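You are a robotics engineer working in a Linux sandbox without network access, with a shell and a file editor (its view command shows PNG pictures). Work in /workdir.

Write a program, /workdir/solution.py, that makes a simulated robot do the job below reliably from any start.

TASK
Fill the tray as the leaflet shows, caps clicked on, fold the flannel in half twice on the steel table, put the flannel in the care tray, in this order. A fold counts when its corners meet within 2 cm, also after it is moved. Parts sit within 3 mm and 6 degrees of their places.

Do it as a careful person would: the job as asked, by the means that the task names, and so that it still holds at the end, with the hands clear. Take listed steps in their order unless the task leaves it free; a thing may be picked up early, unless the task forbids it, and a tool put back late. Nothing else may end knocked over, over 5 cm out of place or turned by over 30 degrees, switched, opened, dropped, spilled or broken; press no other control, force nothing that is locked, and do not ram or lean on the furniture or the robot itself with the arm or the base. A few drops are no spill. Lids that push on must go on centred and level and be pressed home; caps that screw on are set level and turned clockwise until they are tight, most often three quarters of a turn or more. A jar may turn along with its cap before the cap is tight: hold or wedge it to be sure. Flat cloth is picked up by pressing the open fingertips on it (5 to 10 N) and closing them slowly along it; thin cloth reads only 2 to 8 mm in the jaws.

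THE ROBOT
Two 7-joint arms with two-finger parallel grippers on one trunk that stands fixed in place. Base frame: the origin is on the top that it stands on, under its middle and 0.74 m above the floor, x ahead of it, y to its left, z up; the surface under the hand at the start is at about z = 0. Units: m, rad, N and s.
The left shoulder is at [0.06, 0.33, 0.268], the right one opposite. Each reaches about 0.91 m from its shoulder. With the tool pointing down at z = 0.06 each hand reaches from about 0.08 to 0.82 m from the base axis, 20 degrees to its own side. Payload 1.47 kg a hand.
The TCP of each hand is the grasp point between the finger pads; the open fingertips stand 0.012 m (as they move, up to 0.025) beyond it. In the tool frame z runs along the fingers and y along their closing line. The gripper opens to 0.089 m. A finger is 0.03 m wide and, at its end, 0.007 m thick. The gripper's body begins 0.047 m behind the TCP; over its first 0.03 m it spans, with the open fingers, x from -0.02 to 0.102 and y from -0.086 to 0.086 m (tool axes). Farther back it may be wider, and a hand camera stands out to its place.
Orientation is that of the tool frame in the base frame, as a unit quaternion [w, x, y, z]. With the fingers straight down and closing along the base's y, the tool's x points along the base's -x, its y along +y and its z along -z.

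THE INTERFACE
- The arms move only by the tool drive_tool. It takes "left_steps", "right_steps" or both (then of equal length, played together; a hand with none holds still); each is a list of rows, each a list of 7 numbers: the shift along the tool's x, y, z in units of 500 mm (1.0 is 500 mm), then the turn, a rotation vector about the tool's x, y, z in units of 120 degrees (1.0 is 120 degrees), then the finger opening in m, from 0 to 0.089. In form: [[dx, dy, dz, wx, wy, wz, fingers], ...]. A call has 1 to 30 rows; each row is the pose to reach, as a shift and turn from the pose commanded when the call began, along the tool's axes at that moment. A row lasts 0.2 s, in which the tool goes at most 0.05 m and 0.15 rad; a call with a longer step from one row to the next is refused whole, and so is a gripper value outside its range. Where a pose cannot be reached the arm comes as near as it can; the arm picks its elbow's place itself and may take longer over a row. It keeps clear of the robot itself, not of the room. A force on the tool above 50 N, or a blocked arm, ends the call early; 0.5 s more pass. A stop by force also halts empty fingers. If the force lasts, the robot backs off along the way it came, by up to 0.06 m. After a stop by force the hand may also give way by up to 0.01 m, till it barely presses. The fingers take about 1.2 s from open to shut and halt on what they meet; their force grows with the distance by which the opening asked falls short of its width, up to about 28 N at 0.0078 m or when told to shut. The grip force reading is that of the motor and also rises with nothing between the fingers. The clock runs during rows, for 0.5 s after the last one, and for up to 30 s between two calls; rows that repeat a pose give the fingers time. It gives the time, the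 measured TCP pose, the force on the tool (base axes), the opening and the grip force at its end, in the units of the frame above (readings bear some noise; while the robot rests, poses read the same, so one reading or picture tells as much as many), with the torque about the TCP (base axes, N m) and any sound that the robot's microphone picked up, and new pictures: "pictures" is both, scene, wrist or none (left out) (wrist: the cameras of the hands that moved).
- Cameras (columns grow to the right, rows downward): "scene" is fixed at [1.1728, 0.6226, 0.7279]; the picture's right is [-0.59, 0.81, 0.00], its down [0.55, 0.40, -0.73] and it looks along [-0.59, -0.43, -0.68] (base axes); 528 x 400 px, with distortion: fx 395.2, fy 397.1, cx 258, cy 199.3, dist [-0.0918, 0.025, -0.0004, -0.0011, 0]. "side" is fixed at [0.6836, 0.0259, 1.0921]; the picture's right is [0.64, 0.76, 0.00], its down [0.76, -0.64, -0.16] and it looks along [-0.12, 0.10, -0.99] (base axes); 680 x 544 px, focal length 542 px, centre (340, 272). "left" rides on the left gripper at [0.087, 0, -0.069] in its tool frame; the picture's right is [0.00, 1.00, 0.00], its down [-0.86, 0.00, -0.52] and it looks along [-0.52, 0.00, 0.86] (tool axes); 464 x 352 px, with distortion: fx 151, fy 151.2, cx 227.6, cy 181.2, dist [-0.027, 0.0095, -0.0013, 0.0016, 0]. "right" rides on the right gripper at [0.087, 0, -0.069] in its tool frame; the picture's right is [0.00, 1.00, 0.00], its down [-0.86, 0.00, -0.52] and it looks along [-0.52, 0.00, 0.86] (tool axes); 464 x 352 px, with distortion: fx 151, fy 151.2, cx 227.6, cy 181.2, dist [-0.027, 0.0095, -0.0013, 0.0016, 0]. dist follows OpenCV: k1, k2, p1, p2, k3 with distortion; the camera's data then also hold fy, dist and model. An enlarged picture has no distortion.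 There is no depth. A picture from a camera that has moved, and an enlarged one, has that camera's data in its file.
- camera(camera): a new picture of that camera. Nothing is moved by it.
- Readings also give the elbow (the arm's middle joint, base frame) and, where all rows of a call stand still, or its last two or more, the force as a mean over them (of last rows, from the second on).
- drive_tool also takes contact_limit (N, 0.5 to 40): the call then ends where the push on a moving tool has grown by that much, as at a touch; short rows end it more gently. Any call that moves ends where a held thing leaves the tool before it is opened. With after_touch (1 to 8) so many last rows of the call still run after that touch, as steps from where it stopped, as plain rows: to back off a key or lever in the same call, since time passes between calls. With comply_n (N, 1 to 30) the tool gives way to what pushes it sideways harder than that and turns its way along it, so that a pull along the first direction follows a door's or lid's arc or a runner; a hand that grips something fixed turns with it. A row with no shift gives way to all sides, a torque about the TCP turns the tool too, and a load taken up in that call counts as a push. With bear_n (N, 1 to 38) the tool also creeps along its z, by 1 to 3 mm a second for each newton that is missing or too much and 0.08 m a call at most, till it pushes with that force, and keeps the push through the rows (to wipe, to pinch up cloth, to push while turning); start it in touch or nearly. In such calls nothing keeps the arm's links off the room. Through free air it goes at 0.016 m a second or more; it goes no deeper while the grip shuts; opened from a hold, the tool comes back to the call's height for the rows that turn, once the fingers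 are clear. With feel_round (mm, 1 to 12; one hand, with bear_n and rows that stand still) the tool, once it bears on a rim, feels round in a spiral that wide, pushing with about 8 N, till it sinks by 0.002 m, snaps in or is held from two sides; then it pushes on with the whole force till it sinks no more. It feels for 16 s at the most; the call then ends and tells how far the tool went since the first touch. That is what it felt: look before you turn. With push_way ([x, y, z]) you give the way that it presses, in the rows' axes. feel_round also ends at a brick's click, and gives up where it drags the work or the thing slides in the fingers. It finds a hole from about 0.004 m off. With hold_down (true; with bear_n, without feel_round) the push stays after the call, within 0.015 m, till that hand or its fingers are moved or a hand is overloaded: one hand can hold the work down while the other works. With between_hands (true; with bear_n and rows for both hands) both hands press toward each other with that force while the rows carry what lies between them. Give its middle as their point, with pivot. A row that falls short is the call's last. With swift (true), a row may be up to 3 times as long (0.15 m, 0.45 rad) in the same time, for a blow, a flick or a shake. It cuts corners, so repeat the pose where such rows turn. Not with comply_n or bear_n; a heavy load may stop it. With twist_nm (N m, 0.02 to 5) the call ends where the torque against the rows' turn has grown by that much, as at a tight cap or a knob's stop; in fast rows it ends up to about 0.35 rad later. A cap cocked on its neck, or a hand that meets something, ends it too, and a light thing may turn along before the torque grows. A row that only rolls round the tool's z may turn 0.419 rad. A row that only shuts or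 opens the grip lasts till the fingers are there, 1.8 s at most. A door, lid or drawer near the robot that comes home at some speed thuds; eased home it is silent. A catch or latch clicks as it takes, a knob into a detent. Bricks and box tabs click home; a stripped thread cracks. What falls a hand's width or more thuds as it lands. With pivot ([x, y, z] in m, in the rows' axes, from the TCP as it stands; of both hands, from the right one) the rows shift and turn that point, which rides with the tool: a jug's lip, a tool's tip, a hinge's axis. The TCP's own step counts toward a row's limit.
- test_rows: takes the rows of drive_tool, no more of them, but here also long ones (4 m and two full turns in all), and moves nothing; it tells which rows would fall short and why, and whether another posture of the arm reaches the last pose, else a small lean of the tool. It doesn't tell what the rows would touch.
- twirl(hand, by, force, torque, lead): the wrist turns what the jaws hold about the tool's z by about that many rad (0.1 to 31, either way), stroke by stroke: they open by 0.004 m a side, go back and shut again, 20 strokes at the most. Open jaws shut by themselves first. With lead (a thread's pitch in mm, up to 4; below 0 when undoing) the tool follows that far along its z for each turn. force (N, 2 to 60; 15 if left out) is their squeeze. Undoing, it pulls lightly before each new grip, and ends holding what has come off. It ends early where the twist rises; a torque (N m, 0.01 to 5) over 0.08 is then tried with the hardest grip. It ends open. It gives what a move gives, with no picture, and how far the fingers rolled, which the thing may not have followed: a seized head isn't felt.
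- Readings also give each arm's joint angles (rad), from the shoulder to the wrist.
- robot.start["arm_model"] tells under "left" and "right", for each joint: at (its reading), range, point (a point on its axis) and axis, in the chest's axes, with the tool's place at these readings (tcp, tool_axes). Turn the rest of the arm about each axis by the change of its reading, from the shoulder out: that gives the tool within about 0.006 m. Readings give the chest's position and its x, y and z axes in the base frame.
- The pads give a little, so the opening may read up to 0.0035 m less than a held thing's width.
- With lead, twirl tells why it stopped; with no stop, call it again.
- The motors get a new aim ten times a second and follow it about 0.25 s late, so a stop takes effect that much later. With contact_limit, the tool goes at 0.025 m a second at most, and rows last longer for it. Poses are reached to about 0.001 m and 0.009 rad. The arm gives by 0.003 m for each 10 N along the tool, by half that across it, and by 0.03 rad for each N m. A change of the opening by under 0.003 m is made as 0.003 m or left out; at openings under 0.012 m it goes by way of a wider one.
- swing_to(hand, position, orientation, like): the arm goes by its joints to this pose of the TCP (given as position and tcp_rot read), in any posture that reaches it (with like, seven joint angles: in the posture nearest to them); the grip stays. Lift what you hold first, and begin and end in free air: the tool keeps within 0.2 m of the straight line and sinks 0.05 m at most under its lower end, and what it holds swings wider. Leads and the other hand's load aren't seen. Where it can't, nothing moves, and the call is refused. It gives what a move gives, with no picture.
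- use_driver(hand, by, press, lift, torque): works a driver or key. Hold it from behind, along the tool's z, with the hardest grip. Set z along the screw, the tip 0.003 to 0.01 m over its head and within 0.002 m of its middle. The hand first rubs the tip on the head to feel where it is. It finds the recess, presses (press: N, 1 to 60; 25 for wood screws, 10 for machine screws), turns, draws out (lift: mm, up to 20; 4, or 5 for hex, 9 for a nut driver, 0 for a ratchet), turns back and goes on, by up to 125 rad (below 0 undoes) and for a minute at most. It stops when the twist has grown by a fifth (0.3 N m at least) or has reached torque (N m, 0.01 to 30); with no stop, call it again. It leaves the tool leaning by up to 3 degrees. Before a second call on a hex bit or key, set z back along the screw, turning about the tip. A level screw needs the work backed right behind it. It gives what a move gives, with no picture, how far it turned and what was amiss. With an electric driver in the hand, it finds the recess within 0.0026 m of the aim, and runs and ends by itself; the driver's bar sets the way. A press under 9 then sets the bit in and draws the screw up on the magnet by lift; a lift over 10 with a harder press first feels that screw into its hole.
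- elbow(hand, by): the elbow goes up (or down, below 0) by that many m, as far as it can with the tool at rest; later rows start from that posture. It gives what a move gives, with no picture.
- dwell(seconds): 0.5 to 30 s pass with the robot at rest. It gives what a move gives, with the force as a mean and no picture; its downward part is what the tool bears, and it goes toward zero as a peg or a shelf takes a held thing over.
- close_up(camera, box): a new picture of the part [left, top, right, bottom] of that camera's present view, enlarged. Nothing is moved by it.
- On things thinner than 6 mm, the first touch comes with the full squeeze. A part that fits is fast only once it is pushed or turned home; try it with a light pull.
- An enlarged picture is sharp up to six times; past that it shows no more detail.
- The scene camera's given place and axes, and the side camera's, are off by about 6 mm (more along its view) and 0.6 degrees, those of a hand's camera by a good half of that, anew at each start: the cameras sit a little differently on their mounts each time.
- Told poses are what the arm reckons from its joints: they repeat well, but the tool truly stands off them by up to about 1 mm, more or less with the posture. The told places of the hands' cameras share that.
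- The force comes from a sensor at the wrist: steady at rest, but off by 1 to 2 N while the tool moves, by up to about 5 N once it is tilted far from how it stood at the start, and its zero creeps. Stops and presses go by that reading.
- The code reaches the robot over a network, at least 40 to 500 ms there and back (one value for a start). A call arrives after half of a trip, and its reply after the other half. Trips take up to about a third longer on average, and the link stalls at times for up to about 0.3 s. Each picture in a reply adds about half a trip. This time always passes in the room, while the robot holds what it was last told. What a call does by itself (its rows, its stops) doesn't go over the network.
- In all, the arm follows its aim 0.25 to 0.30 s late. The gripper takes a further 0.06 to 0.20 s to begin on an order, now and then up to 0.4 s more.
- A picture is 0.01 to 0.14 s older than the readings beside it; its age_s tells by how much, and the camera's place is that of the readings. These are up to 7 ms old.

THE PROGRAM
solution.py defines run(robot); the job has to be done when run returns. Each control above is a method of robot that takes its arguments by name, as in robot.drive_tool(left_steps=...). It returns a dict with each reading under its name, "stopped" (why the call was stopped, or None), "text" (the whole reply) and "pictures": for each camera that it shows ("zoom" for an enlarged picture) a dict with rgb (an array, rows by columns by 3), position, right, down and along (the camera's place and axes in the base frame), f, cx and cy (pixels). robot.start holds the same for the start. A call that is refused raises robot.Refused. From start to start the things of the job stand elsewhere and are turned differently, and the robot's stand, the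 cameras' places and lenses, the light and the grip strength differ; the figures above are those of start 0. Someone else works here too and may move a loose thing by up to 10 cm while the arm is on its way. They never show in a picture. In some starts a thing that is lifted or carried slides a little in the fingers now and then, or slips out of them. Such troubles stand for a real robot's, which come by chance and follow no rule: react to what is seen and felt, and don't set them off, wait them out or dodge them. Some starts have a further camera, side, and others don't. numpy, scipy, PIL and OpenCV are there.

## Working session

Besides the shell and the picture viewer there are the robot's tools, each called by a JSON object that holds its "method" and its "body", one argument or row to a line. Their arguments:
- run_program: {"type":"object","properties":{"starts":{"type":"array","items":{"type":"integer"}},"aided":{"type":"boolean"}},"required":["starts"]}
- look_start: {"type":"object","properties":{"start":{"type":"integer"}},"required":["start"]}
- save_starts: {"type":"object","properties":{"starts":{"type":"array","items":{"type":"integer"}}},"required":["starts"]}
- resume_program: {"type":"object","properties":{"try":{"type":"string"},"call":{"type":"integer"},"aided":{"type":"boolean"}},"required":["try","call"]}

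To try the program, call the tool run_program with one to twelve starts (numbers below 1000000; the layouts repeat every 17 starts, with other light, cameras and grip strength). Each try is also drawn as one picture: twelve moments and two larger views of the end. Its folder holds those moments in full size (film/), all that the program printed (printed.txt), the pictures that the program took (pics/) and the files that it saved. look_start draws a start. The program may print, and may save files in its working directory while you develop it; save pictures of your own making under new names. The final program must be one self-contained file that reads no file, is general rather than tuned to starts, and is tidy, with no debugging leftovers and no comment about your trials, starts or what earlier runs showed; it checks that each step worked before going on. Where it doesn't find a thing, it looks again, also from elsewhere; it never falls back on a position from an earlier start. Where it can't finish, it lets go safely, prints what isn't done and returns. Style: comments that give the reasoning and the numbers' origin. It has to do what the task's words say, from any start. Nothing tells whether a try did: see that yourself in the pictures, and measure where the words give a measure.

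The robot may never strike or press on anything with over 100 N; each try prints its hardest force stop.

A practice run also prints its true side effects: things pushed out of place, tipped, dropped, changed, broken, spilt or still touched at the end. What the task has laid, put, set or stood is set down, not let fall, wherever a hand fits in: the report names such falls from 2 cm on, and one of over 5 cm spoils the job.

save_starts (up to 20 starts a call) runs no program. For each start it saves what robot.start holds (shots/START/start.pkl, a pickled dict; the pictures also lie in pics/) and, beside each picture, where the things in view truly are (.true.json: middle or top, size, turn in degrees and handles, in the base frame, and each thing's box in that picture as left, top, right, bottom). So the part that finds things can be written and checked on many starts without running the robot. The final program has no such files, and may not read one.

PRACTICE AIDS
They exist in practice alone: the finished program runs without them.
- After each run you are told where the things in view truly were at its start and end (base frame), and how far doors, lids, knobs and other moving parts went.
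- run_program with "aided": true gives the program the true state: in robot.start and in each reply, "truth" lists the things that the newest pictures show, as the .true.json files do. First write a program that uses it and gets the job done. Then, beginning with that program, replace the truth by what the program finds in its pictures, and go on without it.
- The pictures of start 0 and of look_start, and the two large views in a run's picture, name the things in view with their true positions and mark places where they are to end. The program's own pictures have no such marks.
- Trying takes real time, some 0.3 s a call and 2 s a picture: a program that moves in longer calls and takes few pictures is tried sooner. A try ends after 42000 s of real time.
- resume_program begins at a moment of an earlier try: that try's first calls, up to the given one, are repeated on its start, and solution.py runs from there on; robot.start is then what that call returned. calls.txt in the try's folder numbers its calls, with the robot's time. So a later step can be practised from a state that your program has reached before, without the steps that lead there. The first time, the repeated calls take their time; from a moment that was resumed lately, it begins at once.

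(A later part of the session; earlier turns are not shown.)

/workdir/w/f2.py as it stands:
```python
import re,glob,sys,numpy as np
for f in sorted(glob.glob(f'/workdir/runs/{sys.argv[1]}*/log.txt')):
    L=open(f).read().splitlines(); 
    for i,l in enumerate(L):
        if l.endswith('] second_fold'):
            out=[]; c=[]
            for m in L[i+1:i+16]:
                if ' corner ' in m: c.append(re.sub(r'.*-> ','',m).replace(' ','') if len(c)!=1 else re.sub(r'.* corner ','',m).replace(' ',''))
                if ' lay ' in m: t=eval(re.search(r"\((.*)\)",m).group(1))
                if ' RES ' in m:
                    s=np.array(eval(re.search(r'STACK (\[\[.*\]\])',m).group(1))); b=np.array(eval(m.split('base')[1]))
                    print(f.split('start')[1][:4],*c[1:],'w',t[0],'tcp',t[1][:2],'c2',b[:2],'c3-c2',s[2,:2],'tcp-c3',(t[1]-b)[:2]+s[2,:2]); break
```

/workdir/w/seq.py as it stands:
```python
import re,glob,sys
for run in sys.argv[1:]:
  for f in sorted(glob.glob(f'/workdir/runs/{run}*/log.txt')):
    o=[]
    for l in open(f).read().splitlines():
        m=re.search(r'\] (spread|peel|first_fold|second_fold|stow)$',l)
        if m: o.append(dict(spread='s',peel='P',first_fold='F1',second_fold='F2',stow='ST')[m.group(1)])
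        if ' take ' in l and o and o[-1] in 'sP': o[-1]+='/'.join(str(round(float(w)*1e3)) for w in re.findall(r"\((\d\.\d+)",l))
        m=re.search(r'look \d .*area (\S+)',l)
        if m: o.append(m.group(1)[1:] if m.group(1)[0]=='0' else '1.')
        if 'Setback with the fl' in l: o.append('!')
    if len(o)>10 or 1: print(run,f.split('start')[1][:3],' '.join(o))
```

{"method": "run_program", "body": {
  "starts": [867,868,869,870,872,873,875,877,878,880,882,883],
  "aided": true
}}

```text
start 867: the program ran to its end; ended at 603 s after 357 calls; force stops 0; side effects: none; picture: runs/025_start867/film.png
truly, at the start (base frame, m): antiseptic spray bottle middle [0.823, 0.283, 0.042], turned -81.0 degrees; mouth drops bottle middle [0.614, 0.524, 0.036], turned 22.0 degrees; wound gel jar middle [0.712, 0.596, 0.026], turned 56.0 degrees; wound powder shaker middle [0.801, 0.412, 0.033], turned 138.0 degrees; swab tube middle [0.739, 0.352, 0.038], turned -35.0 degrees; orange cap middle [0.695, 0.179, 0.013], turned 151.0 degrees; blue cap middle [0.52, -0.024, 0.012], turned 20.0 degrees; white cap middle [0.414, 0.072, 0.008], turned 113.0 degrees; yellow cap middle [0.357, -0.141, 0.009], turned 44.0 degrees; red cap middle [0.757, 0.267, 0.01], turned -94.0 degrees; flannel middle [0.245, 0.031, 0.021], its own corners [[0.175, -0.036, 0.003], [0.222, 0.057, 0.003], [0.247, 0.084, 0.058], [0.322, -0.071, 0.003]], 30% lying open; steel table top [0.322, 0.244, 0.0], turned 45.0 degrees; care tray inside top [0.513, 0.336, 0.004], turned 45.0 degrees; care tray middle [0.532, 0.316, 0.017], turned 45.0 degrees; leaflet middle [0.311, 0.556, 0.133], turned 45.0 degrees
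truly, at the end (base frame, m): antiseptic spray bottle middle [0.545, 0.174, 0.054], turned -63.0 degrees; mouth drops bottle middle [0.577, 0.207, 0.048], turned 30.0 degrees; wound gel jar middle [0.612, 0.24, 0.038], turned 58.0 degrees; wound powder shaker middle [0.648, 0.276, 0.045], turned 145.0 degrees; swab tube middle [0.681, 0.309, 0.05], turned 2.0 degrees; orange cap middle [0.545, 0.174, 0.091], turned -179.0 degrees; blue cap middle [0.577, 0.207, 0.08], turned 81.0 degrees; white cap middle [0.612, 0.24, 0.064], turned 149.0 degrees; yellow cap middle [0.648, 0.276, 0.077], turned 131.0 degrees; red cap middle [0.681, 0.309, 0.086], turned -42.0 degrees; flannel middle [0.515, 0.354, 0.019], its own corners [[0.52, 0.26, 0.033], [0.527, 0.259, 0.04], [0.511, 0.253, 0.007], [0.513, 0.261, 0.023]], 24% lying open; steel table top [0.322, 0.244, 0.0], turned 45.0 degrees; care tray inside top [0.515, 0.337, 0.004], turned 45.0 degrees; care tray middle [0.535, 0.317, 0.017], turned 45.0 degrees; leaflet middle [0.311, 0.556, 0.133], turned 45.0 degrees
Setback with the blue cap: it is not as it was seen
Done: the tray is filled and the folded flannel lies in it.

start 868: the program ran to its end; ended at 592 s after 330 calls; force stops 0; side effects: none; picture: runs/025_start868/film.png
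truly, at the start (base frame, m): antiseptic spray bottle middle [0.781, 0.289, 0.042], turned 151.0 degrees; mouth drops bottle middle [0.684, 0.411, 0.036], turned -120.0 degrees; wound gel jar middle [0.746, 0.341, 0.026], turned 117.0 degrees; wound powder shaker middle [0.662, 0.643, 0.033], turned -53.0 degrees; swab tube middle [0.639, 0.468, 0.038], turned 72.0 degrees; orange cap middle [0.399, -0.066, 0.013], turned -65.0 degrees; blue cap middle [0.396, 0.066, 0.012], turned 29.0 degrees; white cap middle [0.475, 0.062, 0.008], turned 84.0 degrees; yellow cap middle [0.574, 0.066, 0.009], turned -115.0 degrees; red cap middle [0.61, 0.138, 0.01], turned -94.0 degrees; flannel middle [0.28, -0.085, 0.019], its own corners [[0.206, -0.148, 0.003], [0.281, -0.054, 0.003], [0.328, 0.054, 0.021], [0.343, -0.192, 0.003]], 35% lying open; steel table top [0.322, 0.244, 0.0], turned 45.0 degrees; care tray inside top [0.534, 0.291, 0.004], turned -142.0 degrees; leaflet middle [0.321, 0.545, 0.133], turned 45.0 degrees; care tray middle [0.517, 0.313, 0.017], turned -142.0 degrees
truly, at the end (base frame, m): antiseptic spray bottle middle [0.526, 0.456, 0.054], turned -150.0 degrees; mouth drops bottle middle [0.489, 0.428, 0.048], turned -105.0 degrees; wound gel jar middle [0.451, 0.398, 0.038], turned 158.0 degrees; wound powder shaker middle [0.41, 0.367, 0.045], turned 23.0 degrees; swab tube middle [0.374, 0.339, 0.05], turned 98.0 degrees; orange cap middle [0.526, 0.456, 0.091], turned -52.0 degrees; blue cap middle [0.489, 0.428, 0.08], turned 30.0 degrees; white cap middle [0.451, 0.398, 0.064], turned 126.0 degrees; yellow cap middle [0.41, 0.367, 0.077], turned -74.0 degrees; red cap middle [0.374, 0.339, 0.086], turned -53.0 degrees; flannel middle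 [0.55, 0.291, 0.018], its own corners [[0.534, 0.195, 0.011], [0.538, 0.191, 0.017], [0.54, 0.202, 0.032], [0.527, 0.201, 0.007]], 26% lying open; steel table top [0.322, 0.244, 0.0], turned 45.0 degrees; care tray inside top [0.534, 0.291, 0.004], turned -142.0 degrees; care tray middle [0.517, 0.313, 0.017], turned -142.0 degrees; leaflet middle [0.321, 0.545, 0.133], turned 45.0 degrees
Setback with the orange cap: it is not as it was seen
Done: the tray is filled and the folded flannel lies in it.

start 869: the program ran to its end; ended at 685 s after 316 calls; force stops 0; side effects: none; picture: runs/025_start869/film.png
truly, at the start (base frame, m): antiseptic spray bottle middle [0.715, 0.514, 0.042], turned 46.0 degrees; mouth drops bottle middle [0.543, 0.5, 0.036], turned 46.0 degrees; wound gel jar middle [0.57, 0.446, 0.026], turned 104.0 degrees; wound powder shaker middle [0.834, 0.405, 0.033], turned 36.0 degrees; swab tube middle [0.625, 0.37, 0.038], turned 36.0 degrees; orange cap middle [0.676, 0.386, 0.013], turned 70.0 degrees; blue cap middle [0.726, 0.344, 0.012], turned -106.0 degrees; white cap middle [0.639, 0.123, 0.008], turned 57.0 degrees; yellow cap middle [0.578, 0.025, 0.009], turned 6.0 degrees; red cap middle [0.716, 0.232, 0.01], turned -109.0 degrees; flannel middle [0.32, -0.075, 0.019], its own corners [[0.244, -0.137, 0.003], [0.302, -0.046, 0.003], [0.379, 0.071, 0.032], [0.381, -0.187, 0.003]], 38% lying open; steel table top [0.322, 0.244, 0.0], turned 45.0 degrees; care tray inside top [0.448, 0.21, 0.004], turned 144.0 degrees; leaflet middle [0.369, 0.562, 0.133], turned 46.0 degrees; care tray middle [0.464, 0.232, 0.017], turned 144.0 degrees
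truly, at the end (base frame, m): antiseptic spray bottle middle [0.601, 0.271, 0.054], turned 9.0 degrees; mouth drops bottle middle [0.564, 0.298, 0.048], turned 30.0 degrees; wound gel jar middle [0.526, 0.328, 0.038], turned 20.0 degrees; wound powder shaker middle [0.484, 0.359, 0.045], turned 155.0 degrees; swab tube middle [0.447, 0.386, 0.05], turned 110.0 degrees; orange cap middle [0.601, 0.271, 0.091], turned 74.0 degrees; blue cap middle [0.564, 0.298, 0.08], turned -126.0 degrees; white cap middle [0.526, 0.328, 0.064], turned 66.0 degrees; yellow cap middle [0.484, 0.359, 0.077], turned 20.0 degrees; red cap middle [0.447, 0.386, 0.086], turned -117.0 degrees; flannel middle [0.448, 0.225, 0.018], its own corners [[0.461, 0.128, 0.013], [0.455, 0.129, 0.018], [0.466, 0.133, 0.029], [0.459, 0.129, 0.007]], 25% lying open; steel table top [0.322, 0.244, 0.0], turned 45.0 degrees; care tray inside top [0.444, 0.218, 0.004], turned 143.0 degrees; care tray middle [0.46, 0.24, 0.017], turned 143.0 degrees; leaflet middle [0.369, 0.562, 0.133], turned 46.0 degrees
Done: the tray is filled and the folded flannel lies in it.

start 870: the program ran to its end; ended at 511 s after 290 calls; force stops 0; side effects: none; picture: runs/025_start870/film.png
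truly, at the start (base frame, m): antiseptic spray bottle middle [0.777, 0.538, 0.042], turned 136.0 degrees; mouth drops bottle middle [0.68, 0.198, 0.036], turned -47.0 degrees; wound gel jar middle [0.798, 0.446, 0.026], turned 117.0 degrees; wound powder shaker middle [0.591, 0.531, 0.033], turned 11.0 degrees; swab tube middle [0.713, 0.44, 0.038], turned -55.0 degrees; orange cap middle [0.413, 0.036, 0.013], turned -50.0 degrees; blue cap middle [0.492, 0.111, 0.012], turned -95.0 degrees; white cap middle [0.32, 0.167, 0.008], turned -136.0 degrees; yellow cap middle [0.531, 0.018, 0.009], turned -37.0 degrees; red cap middle [0.58, 0.041, 0.01], turned -87.0 degrees; flannel middle [0.258, 0.002, 0.02], its own corners [[0.194, -0.067, 0.003], [0.243, 0.028, 0.003], [0.295, 0.145, 0.003], [0.33, -0.096, 0.003]], 35% lying open; steel table top [0.322, 0.244, 0.0], turned 45.0 degrees; care tray inside top [0.513, 0.336, 0.004], turned 45.0 degrees; leaflet middle [0.297, 0.515, 0.133], turned 57.0 degrees; care tray middle [0.532, 0.316, 0.017], turned 45.0 degrees
truly, at the end (base frame, m): antiseptic spray bottle middle [0.544, 0.173, 0.054], turned 136.0 degrees; mouth drops bottle middle [0.576, 0.206, 0.048], turned -9.0 degrees; wound gel jar middle [0.61, 0.24, 0.038], turned 145.0 degrees; wound powder shaker middle [0.646, 0.277, 0.045], turned 9.0 degrees; swab tube middle [0.679, 0.309, 0.05], turned -27.0 degrees; orange cap middle [0.544, 0.173, 0.091], turned -18.0 degrees; blue cap middle [0.576, 0.206, 0.08], turned -118.0 degrees; white cap middle [0.61, 0.24, 0.064], turned -134.0 degrees; yellow cap middle [0.646, 0.277, 0.077], turned -38.0 degrees; red cap middle [0.679, 0.309, 0.086], turned -94.0 degrees; flannel middle [0.519,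 0.35, 0.019], its own corners [[0.52, 0.254, 0.013], [0.524, 0.254, 0.019], [0.527, 0.256, 0.031], [0.506, 0.257, 0.007]], 24% lying open; steel table top [0.322, 0.244, 0.0], turned 45.0 degrees; care tray inside top [0.514, 0.336, 0.004], turned 45.0 degrees; care tray middle [0.533, 0.316, 0.017], turned 45.0 degrees; leaflet middle [0.297, 0.515, 0.133], turned 57.0 degrees
Done: the tray is filled and the folded flannel lies in it.

start 872: the program ran to its end; ended at 572 s after 314 calls; force stops 0; side effects: none; picture: runs/025_start872/film.png
truly, at the start (base frame, m): antiseptic spray bottle middle [0.703, 0.221, 0.042], turned -20.0 degrees; mouth drops bottle middle [0.761, 0.439, 0.036], turned 118.0 degrees; wound gel jar middle [0.733, 0.564, 0.026], turned -92.0 degrees; wound powder shaker middle [0.65, 0.479, 0.033], turned -52.0 degrees; swab tube middle [0.777, 0.341, 0.038], turned 111.0 degrees; orange cap middle [0.388, 0.077, 0.013], turned -143.0 degrees; blue cap middle [0.415, -0.09, 0.012], turned -15.0 degrees; white cap middle [0.466, 0.065, 0.008], turned 90.0 degrees; yellow cap middle [0.594, 0.133, 0.009], turned 27.0 degrees; red cap middle [0.539, 0.101, 0.01], turned -61.0 degrees; flannel middle [0.241, 0.012, 0.021], its own corners [[0.2, -0.064, 0.003], [0.23, 0.034, 0.003], [0.219, 0.155, 0.013], [0.316, -0.086, 0.011]], 25% lying open; steel table top [0.322, 0.244, 0.0], turned 45.0 degrees; care tray inside top [0.486, 0.281, 0.004], turned 135.0 degrees; leaflet middle [0.306, 0.561, 0.133], turned 39.0 degrees; care tray middle [0.505, 0.3, 0.017], turned 135.0 degrees
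truly, at the end (base frame, m): antiseptic spray bottle middle [0.65, 0.309, 0.054], turned -16.0 degrees; mouth drops bottle middle [0.617, 0.342, 0.048], turned 79.0 degrees; wound gel jar middle [0.583, 0.377, 0.038], turned -136.0 degrees; wound powder shaker middle [0.547, 0.414, 0.045], turned -86.0 degrees; swab tube middle [0.515, 0.447, 0.05], turned 123.0 degrees; orange cap middle [0.65, 0.309, 0.091], turned -126.0 degrees; blue cap middle [0.617, 0.342, 0.08], turned -4.0 degrees; white cap middle [0.583, 0.377, 0.064], turned 68.0 degrees; yellow cap middle [0.547, 0.414, 0.077], turned 32.0 degrees; red cap middle [0.515, 0.447, 0.086], turned -73.0 degrees; flannel middle [0.487, 0.287, 0.017], its own corners [[0.484, 0.192, 0.02], [0.494, 0.191, 0.032], [0.489, 0.184, 0.007], [0.486, 0.191, 0.013]], 26% lying open; steel table top [0.322, 0.244, 0.0], turned 45.0 degrees; care tray inside top [0.486, 0.281, 0.004], turned 135.0 degrees; care tray middle [0.506, 0.301, 0.017], turned 135.0 degrees; leaflet middle [0.306, 0.561, 0.133], turned 39.0 degrees
Done: the tray is filled and the folded flannel lies in it.

start 873: the program ran to its end; ended at 530 s after 301 calls; force stops 0; side effects: none; picture: runs/025_start873/film.png
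truly, at the start (base frame, m): antiseptic spray bottle middle [0.764, 0.228, 0.042], turned -13.0 degrees; mouth drops bottle middle [0.722, 0.327, 0.036], turned -16.0 degrees; wound gel jar middle [0.769, 0.447, 0.026], turned -83.0 degrees; wound powder shaker middle [0.594, 0.497, 0.033], turned -15.0 degrees; swab tube middle [0.609, 0.418, 0.038], turned -113.0 degrees; orange cap middle [0.73, 0.12, 0.013], turned -28.0 degrees; blue cap middle [0.44, -0.147, 0.012], turned 11.0 degrees; white cap middle [0.441, -0.06, 0.008], turned 113.0 degrees; yellow cap middle [0.473, 0.029, 0.009], turned -112.0 degrees; red cap middle [0.62, 0.063, 0.01], turned 145.0 degrees; flannel middle [0.274, -0.024, 0.017], its own corners [[0.236, -0.119, 0.003], [0.245, -0.015, 0.003], [0.244, 0.138, 0.003], [0.397, -0.085, 0.003]], 38% lying open; steel table top [0.322, 0.173, 0.0], turned 45.0 degrees; care tray inside top [0.513, 0.265, 0.004], turned 45.0 degrees; leaflet middle [0.34, 0.494, 0.133], turned 41.0 degrees; care tray middle [0.532, 0.246, 0.017], turned 45.0 degrees
truly, at the end (base frame, m): antiseptic spray bottle middle [0.543, 0.103, 0.054], turned -32.0 degrees; mouth drops bottle middle [0.576, 0.136, 0.048], turned 34.0 degrees; wound gel jar middle [0.609, 0.17, 0.038], turned -70.0 degrees; wound powder shaker middle [0.646, 0.206, 0.045], turned 20.0 degrees; swab tube middle [0.679, 0.238, 0.05], turned -92.0 degrees; orange cap middle [0.543, 0.103, 0.091], turned 14.0 degrees; blue cap middle [0.576, 0.136, 0.08], turned 91.0 degrees; white cap middle [0.609, 0.17, 0.064], turned 152.0 degrees; yellow cap middle [0.646, 0.206, 0.077], turned -133.0 degrees; red cap middle [0.679, 0.238, 0.086], turned -123.0 degrees; flannel middle [0.516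, 0.275, 0.017], its own corners [[0.515, 0.177, 0.013], [0.51, 0.175, 0.018], [0.523, 0.18, 0.025], [0.515, 0.177, 0.007]], 27% lying open; steel table top [0.322, 0.173, 0.0], turned 45.0 degrees; care tray inside top [0.514, 0.266, 0.004], turned 45.0 degrees; care tray middle [0.533, 0.246, 0.017], turned 45.0 degrees; leaflet middle [0.34, 0.494, 0.133], turned 41.0 degrees
Done: the tray is filled and the folded flannel lies in it.

start 875: the program ran to its end; ended at 655 s after 323 calls; force stops 0; side effects: none; picture: runs/025_start875/film.png
truly, at the start (base frame, m): antiseptic spray bottle middle [0.569, 0.536, 0.042], turned -125.0 degrees; mouth drops bottle middle [0.751, 0.321, 0.036], turned 61.0 degrees; wound gel jar middle [0.773, 0.508, 0.026], turned -82.0 degrees; wound powder shaker middle [0.663, 0.479, 0.033], turned -168.0 degrees; swab tube middle [0.697, 0.212, 0.038], turned 7.0 degrees; orange cap middle [0.392, 0.085, 0.013], turned 64.0 degrees; blue cap middle [0.422, -0.138, 0.012], turned 24.0 degrees; white cap middle [0.651, 0.147, 0.008], turned 111.0 degrees; yellow cap middle [0.509, 0.101, 0.009], turned 115.0 degrees; red cap middle [0.332, 0.157, 0.01], turned 21.0 degrees; flannel middle [0.261, -0.042, 0.022], its own corners [[0.215, -0.115, 0.003], [0.252, -0.02, 0.002], [0.241, 0.098, 0.011], [0.328, -0.144, 0.015]], 24% lying open; steel table top [0.322, 0.244, 0.0], turned 45.0 degrees; care tray inside top [0.513, 0.336, 0.004], turned 45.0 degrees; leaflet middle [0.314, 0.529, 0.133], turned 55.0 degrees; care tray middle [0.532, 0.316, 0.017], turned 45.0 degrees
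truly, at the end (base frame, m): antiseptic spray bottle middle [0.544, 0.173, 0.054], turned -98.0 degrees; mouth drops bottle middle [0.576, 0.206, 0.048], turned 95.0 degrees; wound gel jar middle [0.609, 0.239, 0.038], turned -59.0 degrees; wound powder shaker middle [0.646, 0.277, 0.045], turned -162.0 degrees; swab tube middle [0.679, 0.309, 0.05], turned 51.0 degrees; orange cap middle [0.544, 0.173, 0.091], turned 123.0 degrees; blue cap middle [0.576, 0.206, 0.08], turned 107.0 degrees; white cap middle [0.609, 0.239, 0.064], turned 149.0 degrees; yellow cap middle [0.646, 0.277, 0.077], turned 92.0 degrees; red cap middle [0.679, 0.309, 0.086], turned 6.0 degrees; flannel middle [0.513, 0.351, 0.017], its own corners [[0.507, 0.254, 0.021], [0.517, 0.259, 0.03], [0.509, 0.253, 0.008], [0.51, 0.257, 0.015]], 26% lying open; steel table top [0.322, 0.244, 0.0], turned 45.0 degrees; care tray inside top [0.513, 0.335, 0.004], turned 45.0 degrees; care tray middle [0.533, 0.316, 0.017], turned 45.0 degrees; leaflet middle [0.314, 0.529, 0.133], turned 55.0 degrees
Done: the tray is filled and the folded flannel lies in it.

start 877: the program ran to its end; ended at 554 s after 291 calls; force stops 0; side effects: none; picture: runs/025_start877/film.png
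truly, at the start (base frame, m): antiseptic spray bottle middle [0.627, 0.553, 0.042], turned -117.0 degrees; mouth drops bottle middle [0.703, 0.628, 0.036], turned 8.0 degrees; wound gel jar middle [0.652, 0.217, 0.026], turned -147.0 degrees; wound powder shaker middle [0.561, 0.575, 0.033], turned -147.0 degrees; swab tube middle [0.788, 0.435, 0.038], turned 132.0 degrees; orange cap middle [0.721, 0.3, 0.013], turned -31.0 degrees; blue cap middle [0.363, 0.027, 0.012], turned 54.0 degrees; white cap middle [0.41, -0.034, 0.008], turned 51.0 degrees; yellow cap middle [0.463, 0.021, 0.009], turned 76.0 degrees; red cap middle [0.356, 0.192, 0.01], turned -134.0 degrees; flannel middle [0.229, 0.049, 0.018], its own corners [[0.197, -0.051, 0.003], [0.202, 0.075, 0.003], [0.197, 0.201, 0.003], [0.34, -0.006, 0.003]], 36% lying open; steel table top [0.286, 0.279, 0.0], turned 45.0 degrees; care tray inside top [0.477, 0.371, 0.004], turned 45.0 degrees; leaflet middle [0.306, 0.585, 0.133], turned 37.0 degrees; care tray middle [0.497, 0.352, 0.017], turned 45.0 degrees
truly, at the end (base frame, m): antiseptic spray bottle middle [0.508, 0.208, 0.054], turned -116.0 degrees; mouth drops bottle middle [0.54, 0.241, 0.048], turned 22.0 degrees; wound gel jar middle [0.573, 0.275, 0.038], turned -123.0 degrees; wound powder shaker middle [0.61, 0.311, 0.045], turned -135.0 degrees; swab tube middle [0.643, 0.344, 0.05], turned -10.0 degrees; orange cap middle [0.508, 0.208, 0.091], turned 61.0 degrees; blue cap middle [0.54, 0.241, 0.08], turned 113.0 degrees; white cap middle [0.573, 0.275, 0.064], turned 81.0 degrees; yellow cap middle [0.61, 0.311, 0.077], turned 137.0 degrees; red cap middle [0.643, 0.344, 0.086], turned -114.0 degrees; flannel middle [0.478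, 0.38, 0.017], its own corners [[0.475, 0.28, 0.014], [0.476, 0.281, 0.02], [0.482, 0.285, 0.026], [0.477, 0.282, 0.009]], 25% lying open; steel table top [0.286, 0.279, 0.0], turned 45.0 degrees; care tray inside top [0.477, 0.371, 0.004], turned 45.0 degrees; care tray middle [0.497, 0.351, 0.017], turned 45.0 degrees; leaflet middle [0.306, 0.585, 0.133], turned 37.0 degrees
Done: the tray is filled and the folded flannel lies in it.

start 878: the program ran to its end; ended at 656 s after 318 calls; force stops 0; side effects: none; picture: runs/025_start878/film.png
truly, at the start (base frame, m): antiseptic spray bottle middle [0.652, 0.479, 0.042], turned 147.0 degrees; mouth drops bottle middle [0.752, 0.251, 0.036], turned 138.0 degrees; wound gel jar middle [0.694, 0.434, 0.026], turned -96.0 degrees; wound powder shaker middle [0.752, 0.53, 0.033], turned -78.0 degrees; swab tube middle [0.637, 0.137, 0.038], turned -159.0 degrees; orange cap middle [0.794, 0.36, 0.013], turned -122.0 degrees; blue cap middle [0.852, 0.43, 0.012], turned 37.0 degrees; white cap middle [0.721, 0.182, 0.008], turned -129.0 degrees; yellow cap middle [0.587, 0.098, 0.009], turned -64.0 degrees; red cap middle [0.342, 0.183, 0.01], turned 171.0 degrees; flannel middle [0.257, -0.015, 0.017], its own corners [[0.193, -0.089, 0.003], [0.235, 0.005, 0.003], [0.277, 0.136, 0.021], [0.339, -0.117, 0.003]], 38% lying open; steel table top [0.322, 0.244, 0.0], turned 45.0 degrees; care tray inside top [0.513, 0.336, 0.004], turned 45.0 degrees; leaflet middle [0.297, 0.518, 0.133], turned 58.0 degrees; care tray middle [0.532, 0.316, 0.017], turned 45.0 degrees
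truly, at the end (base frame, m): antiseptic spray bottle middle [0.545, 0.174, 0.054], turned 150.0 degrees; mouth drops bottle middle [0.578, 0.206, 0.048], turned -180.0 degrees; wound gel jar middle [0.612, 0.241, 0.038], turned -89.0 degrees; wound powder shaker middle [0.648, 0.278, 0.045], turned -68.0 degrees; swab tube middle [0.681, 0.31, 0.05], turned -110.0 degrees; orange cap middle [0.545, 0.174, 0.091], turned -93.0 degrees; blue cap middle [0.578, 0.206, 0.08], turned -92.0 degrees; white cap middle [0.612, 0.241, 0.064], turned -116.0 degrees; yellow cap middle [0.648, 0.278, 0.077], turned -83.0 degrees; red cap middle [0.681, 0.31, 0.086], turned 157.0 degrees; flannel middle [0.521, 0.346, 0.017], its own corners [[0.509, 0.251, 0.012], [0.515, 0.249, 0.02], [0.524, 0.252, 0.028], [0.514, 0.255, 0.007]], 26% lying open; steel table top [0.322, 0.244, 0.0], turned 45.0 degrees; care tray inside top [0.515, 0.337, 0.004], turned 45.0 degrees; care tray middle [0.534, 0.317, 0.017], turned 45.0 degrees; leaflet middle [0.297, 0.518, 0.133], turned 58.0 degrees
Done: the tray is filled and the folded flannel lies in it.

start 880: the program ran to its end; ended at 552 s after 288 calls; force stops 0; side effects: none; picture: runs/025_start880/film.png
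truly, at the start (base frame, m): antiseptic spray bottle middle [0.696, 0.526, 0.042], turned -22.0 degrees; mouth drops bottle middle [0.724, 0.464, 0.036], turned -36.0 degrees; wound gel jar middle [0.632, 0.393, 0.026], turned -178.0 degrees; wound powder shaker middle [0.739, 0.391, 0.033], turned 151.0 degrees; swab tube middle [0.708, 0.253, 0.038], turned -38.0 degrees; orange cap middle [0.664, 0.046, 0.013], turned 23.0 degrees; blue cap middle [0.749, 0.139, 0.012], turned -164.0 degrees; white cap middle [0.397, -0.198, 0.008], turned 26.0 degrees; yellow cap middle [0.451, -0.066, 0.009], turned 31.0 degrees; red cap middle [0.696, 0.08, 0.01], turned 135.0 degrees; flannel middle [0.253, -0.083, 0.017], its own corners [[0.167, -0.14, 0.003], [0.24, -0.061, 0.003], [0.328, 0.062, 0.003], [0.31, -0.202, 0.003]], 38% lying open; steel table top [0.322, 0.173, 0.0], turned 45.0 degrees; care tray inside top [0.517, 0.181, 0.004], turned -142.0 degrees; leaflet middle [0.376, 0.456, 0.133], turned 45.0 degrees; care tray middle [0.501, 0.203, 0.017], turned -142.0 degrees
truly, at the end (base frame, m): antiseptic spray bottle middle [0.509, 0.346, 0.054], turned -26.0 degrees; mouth drops bottle middle [0.473, 0.318, 0.048], turned 102.0 degrees; wound gel jar middle [0.435, 0.288, 0.038], turned 169.0 degrees; wound powder shaker middle [0.394, 0.256, 0.045], turned 27.0 degrees; swab tube middle [0.358, 0.228, 0.05], turned 95.0 degrees; orange cap middle [0.509, 0.346, 0.091], turned 65.0 degrees; blue cap middle [0.473, 0.318, 0.08], turned -120.0 degrees; white cap middle [0.435, 0.288, 0.064], turned 95.0 degrees; yellow cap middle [0.394, 0.256, 0.077], turned 90.0 degrees; red cap middle [0.358, 0.228, 0.086], turned 137.0 degrees; flannel middle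 [0.531, 0.183, 0.017], its own corners [[0.536, 0.085, 0.012], [0.53, 0.082, 0.017], [0.538, 0.09, 0.026], [0.524, 0.089, 0.007]], 26% lying open; steel table top [0.322, 0.173, 0.0], turned 45.0 degrees; care tray inside top [0.519, 0.181, 0.004], turned -142.0 degrees; care tray middle [0.502, 0.203, 0.017], turned -142.0 degrees; leaflet middle [0.376, 0.456, 0.133], turned 45.0 degrees
Done: the tray is filled and the folded flannel lies in it.

start 882: the program ran to its end; ended at 837 s after 400 calls; force stops 0; side effects: none; picture: runs/025_start882/film.png
truly, at the start (base frame, m): antiseptic spray bottle middle [0.691, 0.483, 0.042], turned -80.0 degrees; mouth drops bottle middle [0.48, 0.486, 0.036], turned 65.0 degrees; wound gel jar middle [0.743, 0.545, 0.026], turned -175.0 degrees; wound powder shaker middle [0.602, 0.493, 0.033], turned -94.0 degrees; swab tube middle [0.662, 0.353, 0.038], turned 160.0 degrees; orange cap middle [0.757, 0.33, 0.013], turned 4.0 degrees; blue cap middle [0.691, 0.191, 0.012], turned -132.0 degrees; white cap middle [0.548, 0.018, 0.008], turned -9.0 degrees; yellow cap middle [0.608, 0.07, 0.009], turned 92.0 degrees; red cap middle [0.649, 0.128, 0.01], turned -67.0 degrees; flannel middle [0.243, -0.001, 0.017], its own corners [[0.22, -0.106, 0.003], [0.211, 0.021, 0.003], [0.193, 0.143, 0.003], [0.383, -0.012, 0.003]], 40% lying open; steel table top [0.322, 0.244, 0.0], turned 45.0 degrees; care tray inside top [0.436, 0.267, 0.004], turned 52.0 degrees; leaflet middle [0.3, 0.528, 0.133], turned 52.0 degrees; care tray middle [0.458, 0.25, 0.017], turned 52.0 degrees
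truly, at the end (base frame, m): antiseptic spray bottle middle [0.486, 0.109, 0.054], turned -16.0 degrees; mouth drops bottle middle [0.515, 0.145, 0.048], turned 22.0 degrees; wound gel jar middle [0.543, 0.183, 0.038], turned -111.0 degrees; wound powder shaker middle [0.576, 0.224, 0.045], turned -82.0 degrees; swab tube middle [0.604, 0.261, 0.05], turned -140.0 degrees; orange cap middle [0.486, 0.109, 0.091], turned 36.0 degrees; blue cap middle [0.515, 0.145, 0.08], turned -72.0 degrees; white cap middle [0.543, 0.183, 0.064], turned 46.0 degrees; yellow cap middle [0.576, 0.224, 0.077], turned 152.0 degrees; red cap middle [0.604, 0.261, 0.086], turned -11.0 degrees; flannel middle [0.444, 0.284, 0.017], its own corners [[0.44, 0.191, 0.012], [0.443, 0.18, 0.015], [0.46, 0.187, 0.026], [0.444, 0.196, 0.007]], 26% lying open; steel table top [0.322, 0.244, 0.0], turned 45.0 degrees; care tray inside top [0.437, 0.267, 0.004], turned 52.0 degrees; care tray middle [0.458, 0.25, 0.017], turned 52.0 degrees; leaflet middle [0.3, 0.528, 0.133], turned 52.0 degrees
Setback with the orange bottle: stopped in row 9 (left hand): the held thing left the tool; the commanded pose is now the measured one
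Setback with the red bottle: stopped in row 9 (left hand): the held thing left the tool; the commanded pose is now the measured one
Done: the tray is filled and the folded flannel lies in it.

start 883: the program ran to its end; ended at 623 s after 321 calls; force stops 0; side effects: none; picture: runs/025_start883/film.png
truly, at the start (base frame, m): antiseptic spray bottle middle [0.721, 0.366, 0.042], turned -121.0 degrees; mouth drops bottle middle [0.773, 0.294, 0.036], turned -117.0 degrees; wound gel jar middle [0.685, 0.143, 0.026], turned 144.0 degrees; wound powder shaker middle [0.64, 0.511, 0.033], turned 120.0 degrees; swab tube middle [0.69, 0.576, 0.038], turned -86.0 degrees; orange cap middle [0.747, 0.204, 0.013], turned 143.0 degrees; blue cap middle [0.423, 0.01, 0.012], turned 85.0 degrees; white cap middle [0.537, 0.044, 0.008], turned 65.0 degrees; yellow cap middle [0.421, 0.079, 0.009], turned -43.0 degrees; red cap middle [0.465, 0.141, 0.01], turned 43.0 degrees; flannel middle [0.265, 0.037, 0.021], its own corners [[0.212, -0.037, 0.003], [0.254, 0.058, 0.003], [0.26, 0.18, 0.004], [0.274, -0.032, 0.011]], 24% lying open; steel table top [0.322, 0.244, 0.0], turned 45.0 degrees; care tray inside top [0.513, 0.336, 0.004], turned 45.0 degrees; leaflet middle [0.325, 0.533, 0.133], turned 56.0 degrees; care tray middle [0.532, 0.316, 0.017], turned 45.0 degrees
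truly, at the end (base frame, m): antiseptic spray bottle middle [0.544, 0.173, 0.054], turned -76.0 degrees; mouth drops bottle middle [0.577, 0.205, 0.048], turned -72.0 degrees; wound gel jar middle [0.61, 0.239, 0.038], turned 177.0 degrees; wound powder shaker middle [0.647, 0.277, 0.045], turned 126.0 degrees; swab tube middle [0.68, 0.309, 0.05], turned -73.0 degrees; orange cap middle [0.544, 0.173, 0.091], turned 180.0 degrees; blue cap middle [0.577, 0.205, 0.08], turned 162.0 degrees; white cap middle [0.61, 0.239, 0.064], turned 122.0 degrees; yellow cap middle [0.647, 0.277, 0.077], turned 17.0 degrees; red cap middle [0.68, 0.309, 0.086], turned 46.0 degrees; flannel middle [0.513, 0.349, 0.018], its own corners [[0.506, 0.249, 0.021], [0.508, 0.252, 0.03], [0.511, 0.254, 0.007], [0.516, 0.253, 0.011]], 26% lying open; steel table top [0.322, 0.244, 0.0], turned 45.0 degrees; care tray inside top [0.514, 0.335, 0.004], turned 45.0 degrees; care tray middle [0.534, 0.316, 0.017], turned 45.0 degrees; leaflet middle [0.325, 0.533, 0.133], turned 56.0 degrees
Done: the tray is filled and the folded flannel lies in it.
```

```bash
cd /workdir; cp -r w/src w/src_025; python3 w/f2.py 025 | cut -c1-130; for s in 867 868 869 870 872 873 875 877 878 880 882 883; do echo "== $s"; grep " RES \|look 2" runs/025_start$s/log.txt | sed -e 's/ at \[\[.*\]\] blunt/ blunt/' -e 's/area 0.[0-9]*//' -e 's/ base.*//' -e 's/^\[[0-9 ]*\]//' | sed -e 's/\(mis [A-Za-z0-9]*\).*/\1/' | tr -d '\n' | tr -s ' ' | sed 's/, /,/g' | cut -c1-400; echo; done; python3 w/seq.py 025
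```

```text
867/ [85,40]->[94,39] [84,39] [81,39] w 0.0077 tcp [138, 108] c2 [81 41] c3-c2 [-14   0] tcp-c3 [43 67]
868/ [83,31]->[73,30] [72,28] [72,28] w 0.0069 tcp [120, 100] c2 [74 29] c3-c2 [-7 -6] tcp-c3 [39 65]
869/ [29,44]->[23,48] [21,48] [21,47] w 0.0116 tcp [76, 116] c2 [23 46] c3-c2 [ 0 -3] tcp-c3 [53 67]
870/ [83,39]->[79,40] [78,36] [79,36] w 0.0076 tcp [129, 106] c2 [78 41] c3-c2 [-10   6] tcp-c3 [41 71]
872/ [83,31]->[84,27] [70,24] [64,22] [57,21] [52,18] w 0.0085 tcp [107, 92] c2 [53 19] c3-c2 [-7 -4] tcp-c3 [47 69]
873/ [78,42]->[77,43] [74,42] [74,43] w 0.0108 tcp [128, 112] c2 [78 42] c3-c2 [ 2 -1] tcp-c3 [52 69]
875/ [91,27]->[94,26] [88,25] [87,25] w 0.0077 tcp [138, 97] c2 [87 25] c3-c2 [-13  -5] tcp-c3 [38 67]
877/ [78,30]->[78,31] [78,31] [78,31] w 0.007 tcp [133, 98] c2 [81 31] c3-c2 [-4 -1] tcp-c3 [48 66]
878/ [85,40]->[87,39] [86,38] [86,38] w 0.0105 tcp [137, 108] c2 [88 38] c3-c2 [-7  1] tcp-c3 [42 71]
880/ [27,32]->[12,36] [9,30] [10,26] w 0.0092 tcp [58, 101] c2 [13 29] c3-c2 [-3 -3] tcp-c3 [42 69]
882/ [24,43]->[19,43] [16,43] [16,43] w 0.0073 tcp [69, 113] c2 [17 42] c3-c2 [-10   6] tcp-c3 [42 77]
883/ [85,32]->[87,31] [80,31] [81,31] w 0.0092 tcp [132, 102] c2 [80 33] c3-c2 [ 3 -8] tcp-c3 [55 61]
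== 867
 RES ['first_fold'] STRIP [[16,-7,9],[-9,-8,15]] RES ['second_fold'] STACK [[-8,-8,9],[-6,-6,19],[-14,0,29]] max 14 look 2 True sides [146,158,147,146] blunt [3,2,9,4] mis 14 RES ['stow'] STACK [[-7,-4,16],[-11,1,26],[-16,7,33]] max 17 look 2 True sides [142,156,153,154] blunt [2,3,7,6] mis 15

== 868
 RES ['first_fold'] STRIP [[19,12,9],[-1,1,16]] RES ['second_fold'] STACK [[-2,2,5],[-4,6,11],[-7,-6,21]] max 13 look 2 True sides [143,148,147,150] blunt [3,2,3,2] mis 13 RES ['stow'] STACK [[-2,9,4],[-3,15,10],[-11,7,25]] max 15 look 2 True sides [144,149,152,151] blunt [3,1,3,3] mis 15

== 869
 RES ['first_fold'] STRIP [[16,-4,14],[-1,-1,17]] RES ['second_fold'] STACK [[-1,1,6],[3,-6,11],[0,-3,21]] max 8 look 2 True sides [146,154,145,152] blunt [3,3,2,2] mis 13 RES ['stow'] STACK [[0,2,6],[2,-3,11],[-7,3,22]] max 12 look 2 True sides [150,155,146,153] blunt [7,2,4,3] mis 17

== 870
 RES ['first_fold'] STRIP [[17,6,9],[-7,4,17]] RES ['second_fold'] STACK [[-8,6,5],[-9,8,12],[-10,6,22]] max 12 look 2 True sides [143,155,144,150] blunt [6,4,2,1] mis 14 RES ['stow'] STACK [[-8,12,6],[-11,15,12],[-14,16,24]] max 21 look 2 True sides [141,157,147,150] blunt [1,3,2,2] mis 13

== 872
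 RES ['first_fold'] STRIP [[23,-3,9],[-4,-9,10]] RES ['second_fold'] STACK [[-4,-8,8],[0,-8,15],[-7,-4,25]] max 9 look 2 True sides [146,159,149,145] blunt [4,3,7,3] mis 14 RES ['stow'] STACK [[-3,-7,6],[-2,-9,13],[-8,-1,25]] max 10 look 2 True sides [144,157,151,152] blunt [2,3,6,4] mis 14

== 873
 RES ['first_fold'] STRIP [[18,3,7],[0,-3,17]] RES ['second_fold'] STACK [[1,-1,6],[7,-1,11],[2,-1,18]] max 7 look 2 True sides [147,154,144,150] blunt [4,4,2,2] mis 14 RES ['stow'] STACK [[0,0,6],[5,-2,11],[-8,3,18]] max 14 look 2 True sides [153,156,146,153] blunt [6,3,3,1] mis 18

== 875
 RES ['first_fold'] STRIP [[16,0,8],[-7,-11,13]] RES ['second_fold'] STACK [[-6,-9,5],[-1,-8,11],[-13,-5,23]] max 14 look 2 True sides [148,154,148,147] blunt [3,2,8,6] mis 16 RES ['stow'] STACK [[-4,-2,7],[1,-2,13],[-10,1,22]] max 11 look 2 True sides [150,155,152,152] blunt [5,3,6,8] mis 16

== 877
 RES ['first_fold'] STRIP [[13,1,10],[1,-1,12]] RES ['second_fold'] STACK [[1,1,6],[4,-1,11],[-4,-1,19]] max 8 look 2 True sides [145,153,146,147] blunt [2,3,2,2] mis 13 RES ['stow'] STACK [[3,0,5],[1,0,11],[-6,1,17]] max 9 look 2 True sides [148,153,147,153] blunt [2,2,1,1] mis 15

== 878
 RES ['first_fold'] STRIP [[18,-2,9],[-1,-5,16]] RES ['second_fold'] STACK [[0,-3,6],[-1,-1,14],[-7,1,23]] max 8 look 2 True sides [144,154,145,152] blunt [5,2,2,3] mis 13 RES ['stow'] STACK [[6,-1,5],[4,5,13],[-5,9,21]] max 15 look 2 True sides [147,155,147,150] blunt [2,3,2,4] mis 18

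== 880
 RES ['first_fold'] STRIP [[16,6,7],[-2,2,20]] RES ['second_fold'] STACK [[-3,6,5],[4,4,10],[-3,-3,19]] max 10 look 2 True sides [148,148,147,150] blunt [3,2,2,1] mis 15 RES ['stow'] STACK [[-7,11,5],[0,9,10],[-12,8,19]] max 14 look 2 True sides [153,150,145,148] blunt [2,1,3,1] mis 18

== 882
 RES ['first_fold'] STRIP [[18,-1,8],[-1,-6,15]] RES ['second_fold'] STACK [[-1,-3,6],[4,0,11],[-10,6,22]] max 15 look 2 True sides [150,155,144,154] blunt [10,4,2,2] mis 18 RES ['stow'] STACK [[6,0,5],[13,9,8],[-3,18,19]] max 20 look 2 True sides [162,156,150,154] blunt [12,2,2,1] mis 22

== 883
 RES ['first_fold'] STRIP [[20,0,8],[-6,-1,11]] RES ['second_fold'] STACK [[-6,0,6],[6,-4,16],[3,-8,25]] max 12 look 2 True sides [147,155,150,146] blunt [2,3,2,5] mis 12 RES ['stow'] STACK [[-3,4,4],[7,0,14],[4,-1,23]] max 11 look 2 True sides [149,158,149,153] blunt [2,2,5,2] mis 13

025 867 .30 s5/8 .95 s5/5 .99 F1 .50 F2 .25 ST .25
025 868 .35 s5/4 .99 F1 .49 F2 .24 ST .25
025 869 .37 s5/3 .99 F1 .48 F2 .25 ST .25
025 870 .34 s5/4 .98 F1 .48 F2 .24 ST .25
025 872 .25 s8/8 .97 s4/6 .99 F1 .50 F2 .25 ST .25
025 873 .37 s5/4 .98 F1 .48 F2 .25 ST .26
025 875 .23 s8/4 .97 s3/5 .99 F1 .49 F2 .25 ST .26
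025 877 .36 s5/5 .98 F1 .48 F2 .24 ST .25
025 878 .37 s4/4 .99 F1 .48 F2 .24 ST .25
025 880 .37 s4/3 .99 F1 .49 F2 .25 ST .25
025 882 .39 s5/6 .98 F1 .48 F2 .25 ST .27
025 883 .24 s4/2 .92 s4/5 1. F1 .49 F2 .25 ST .26
```

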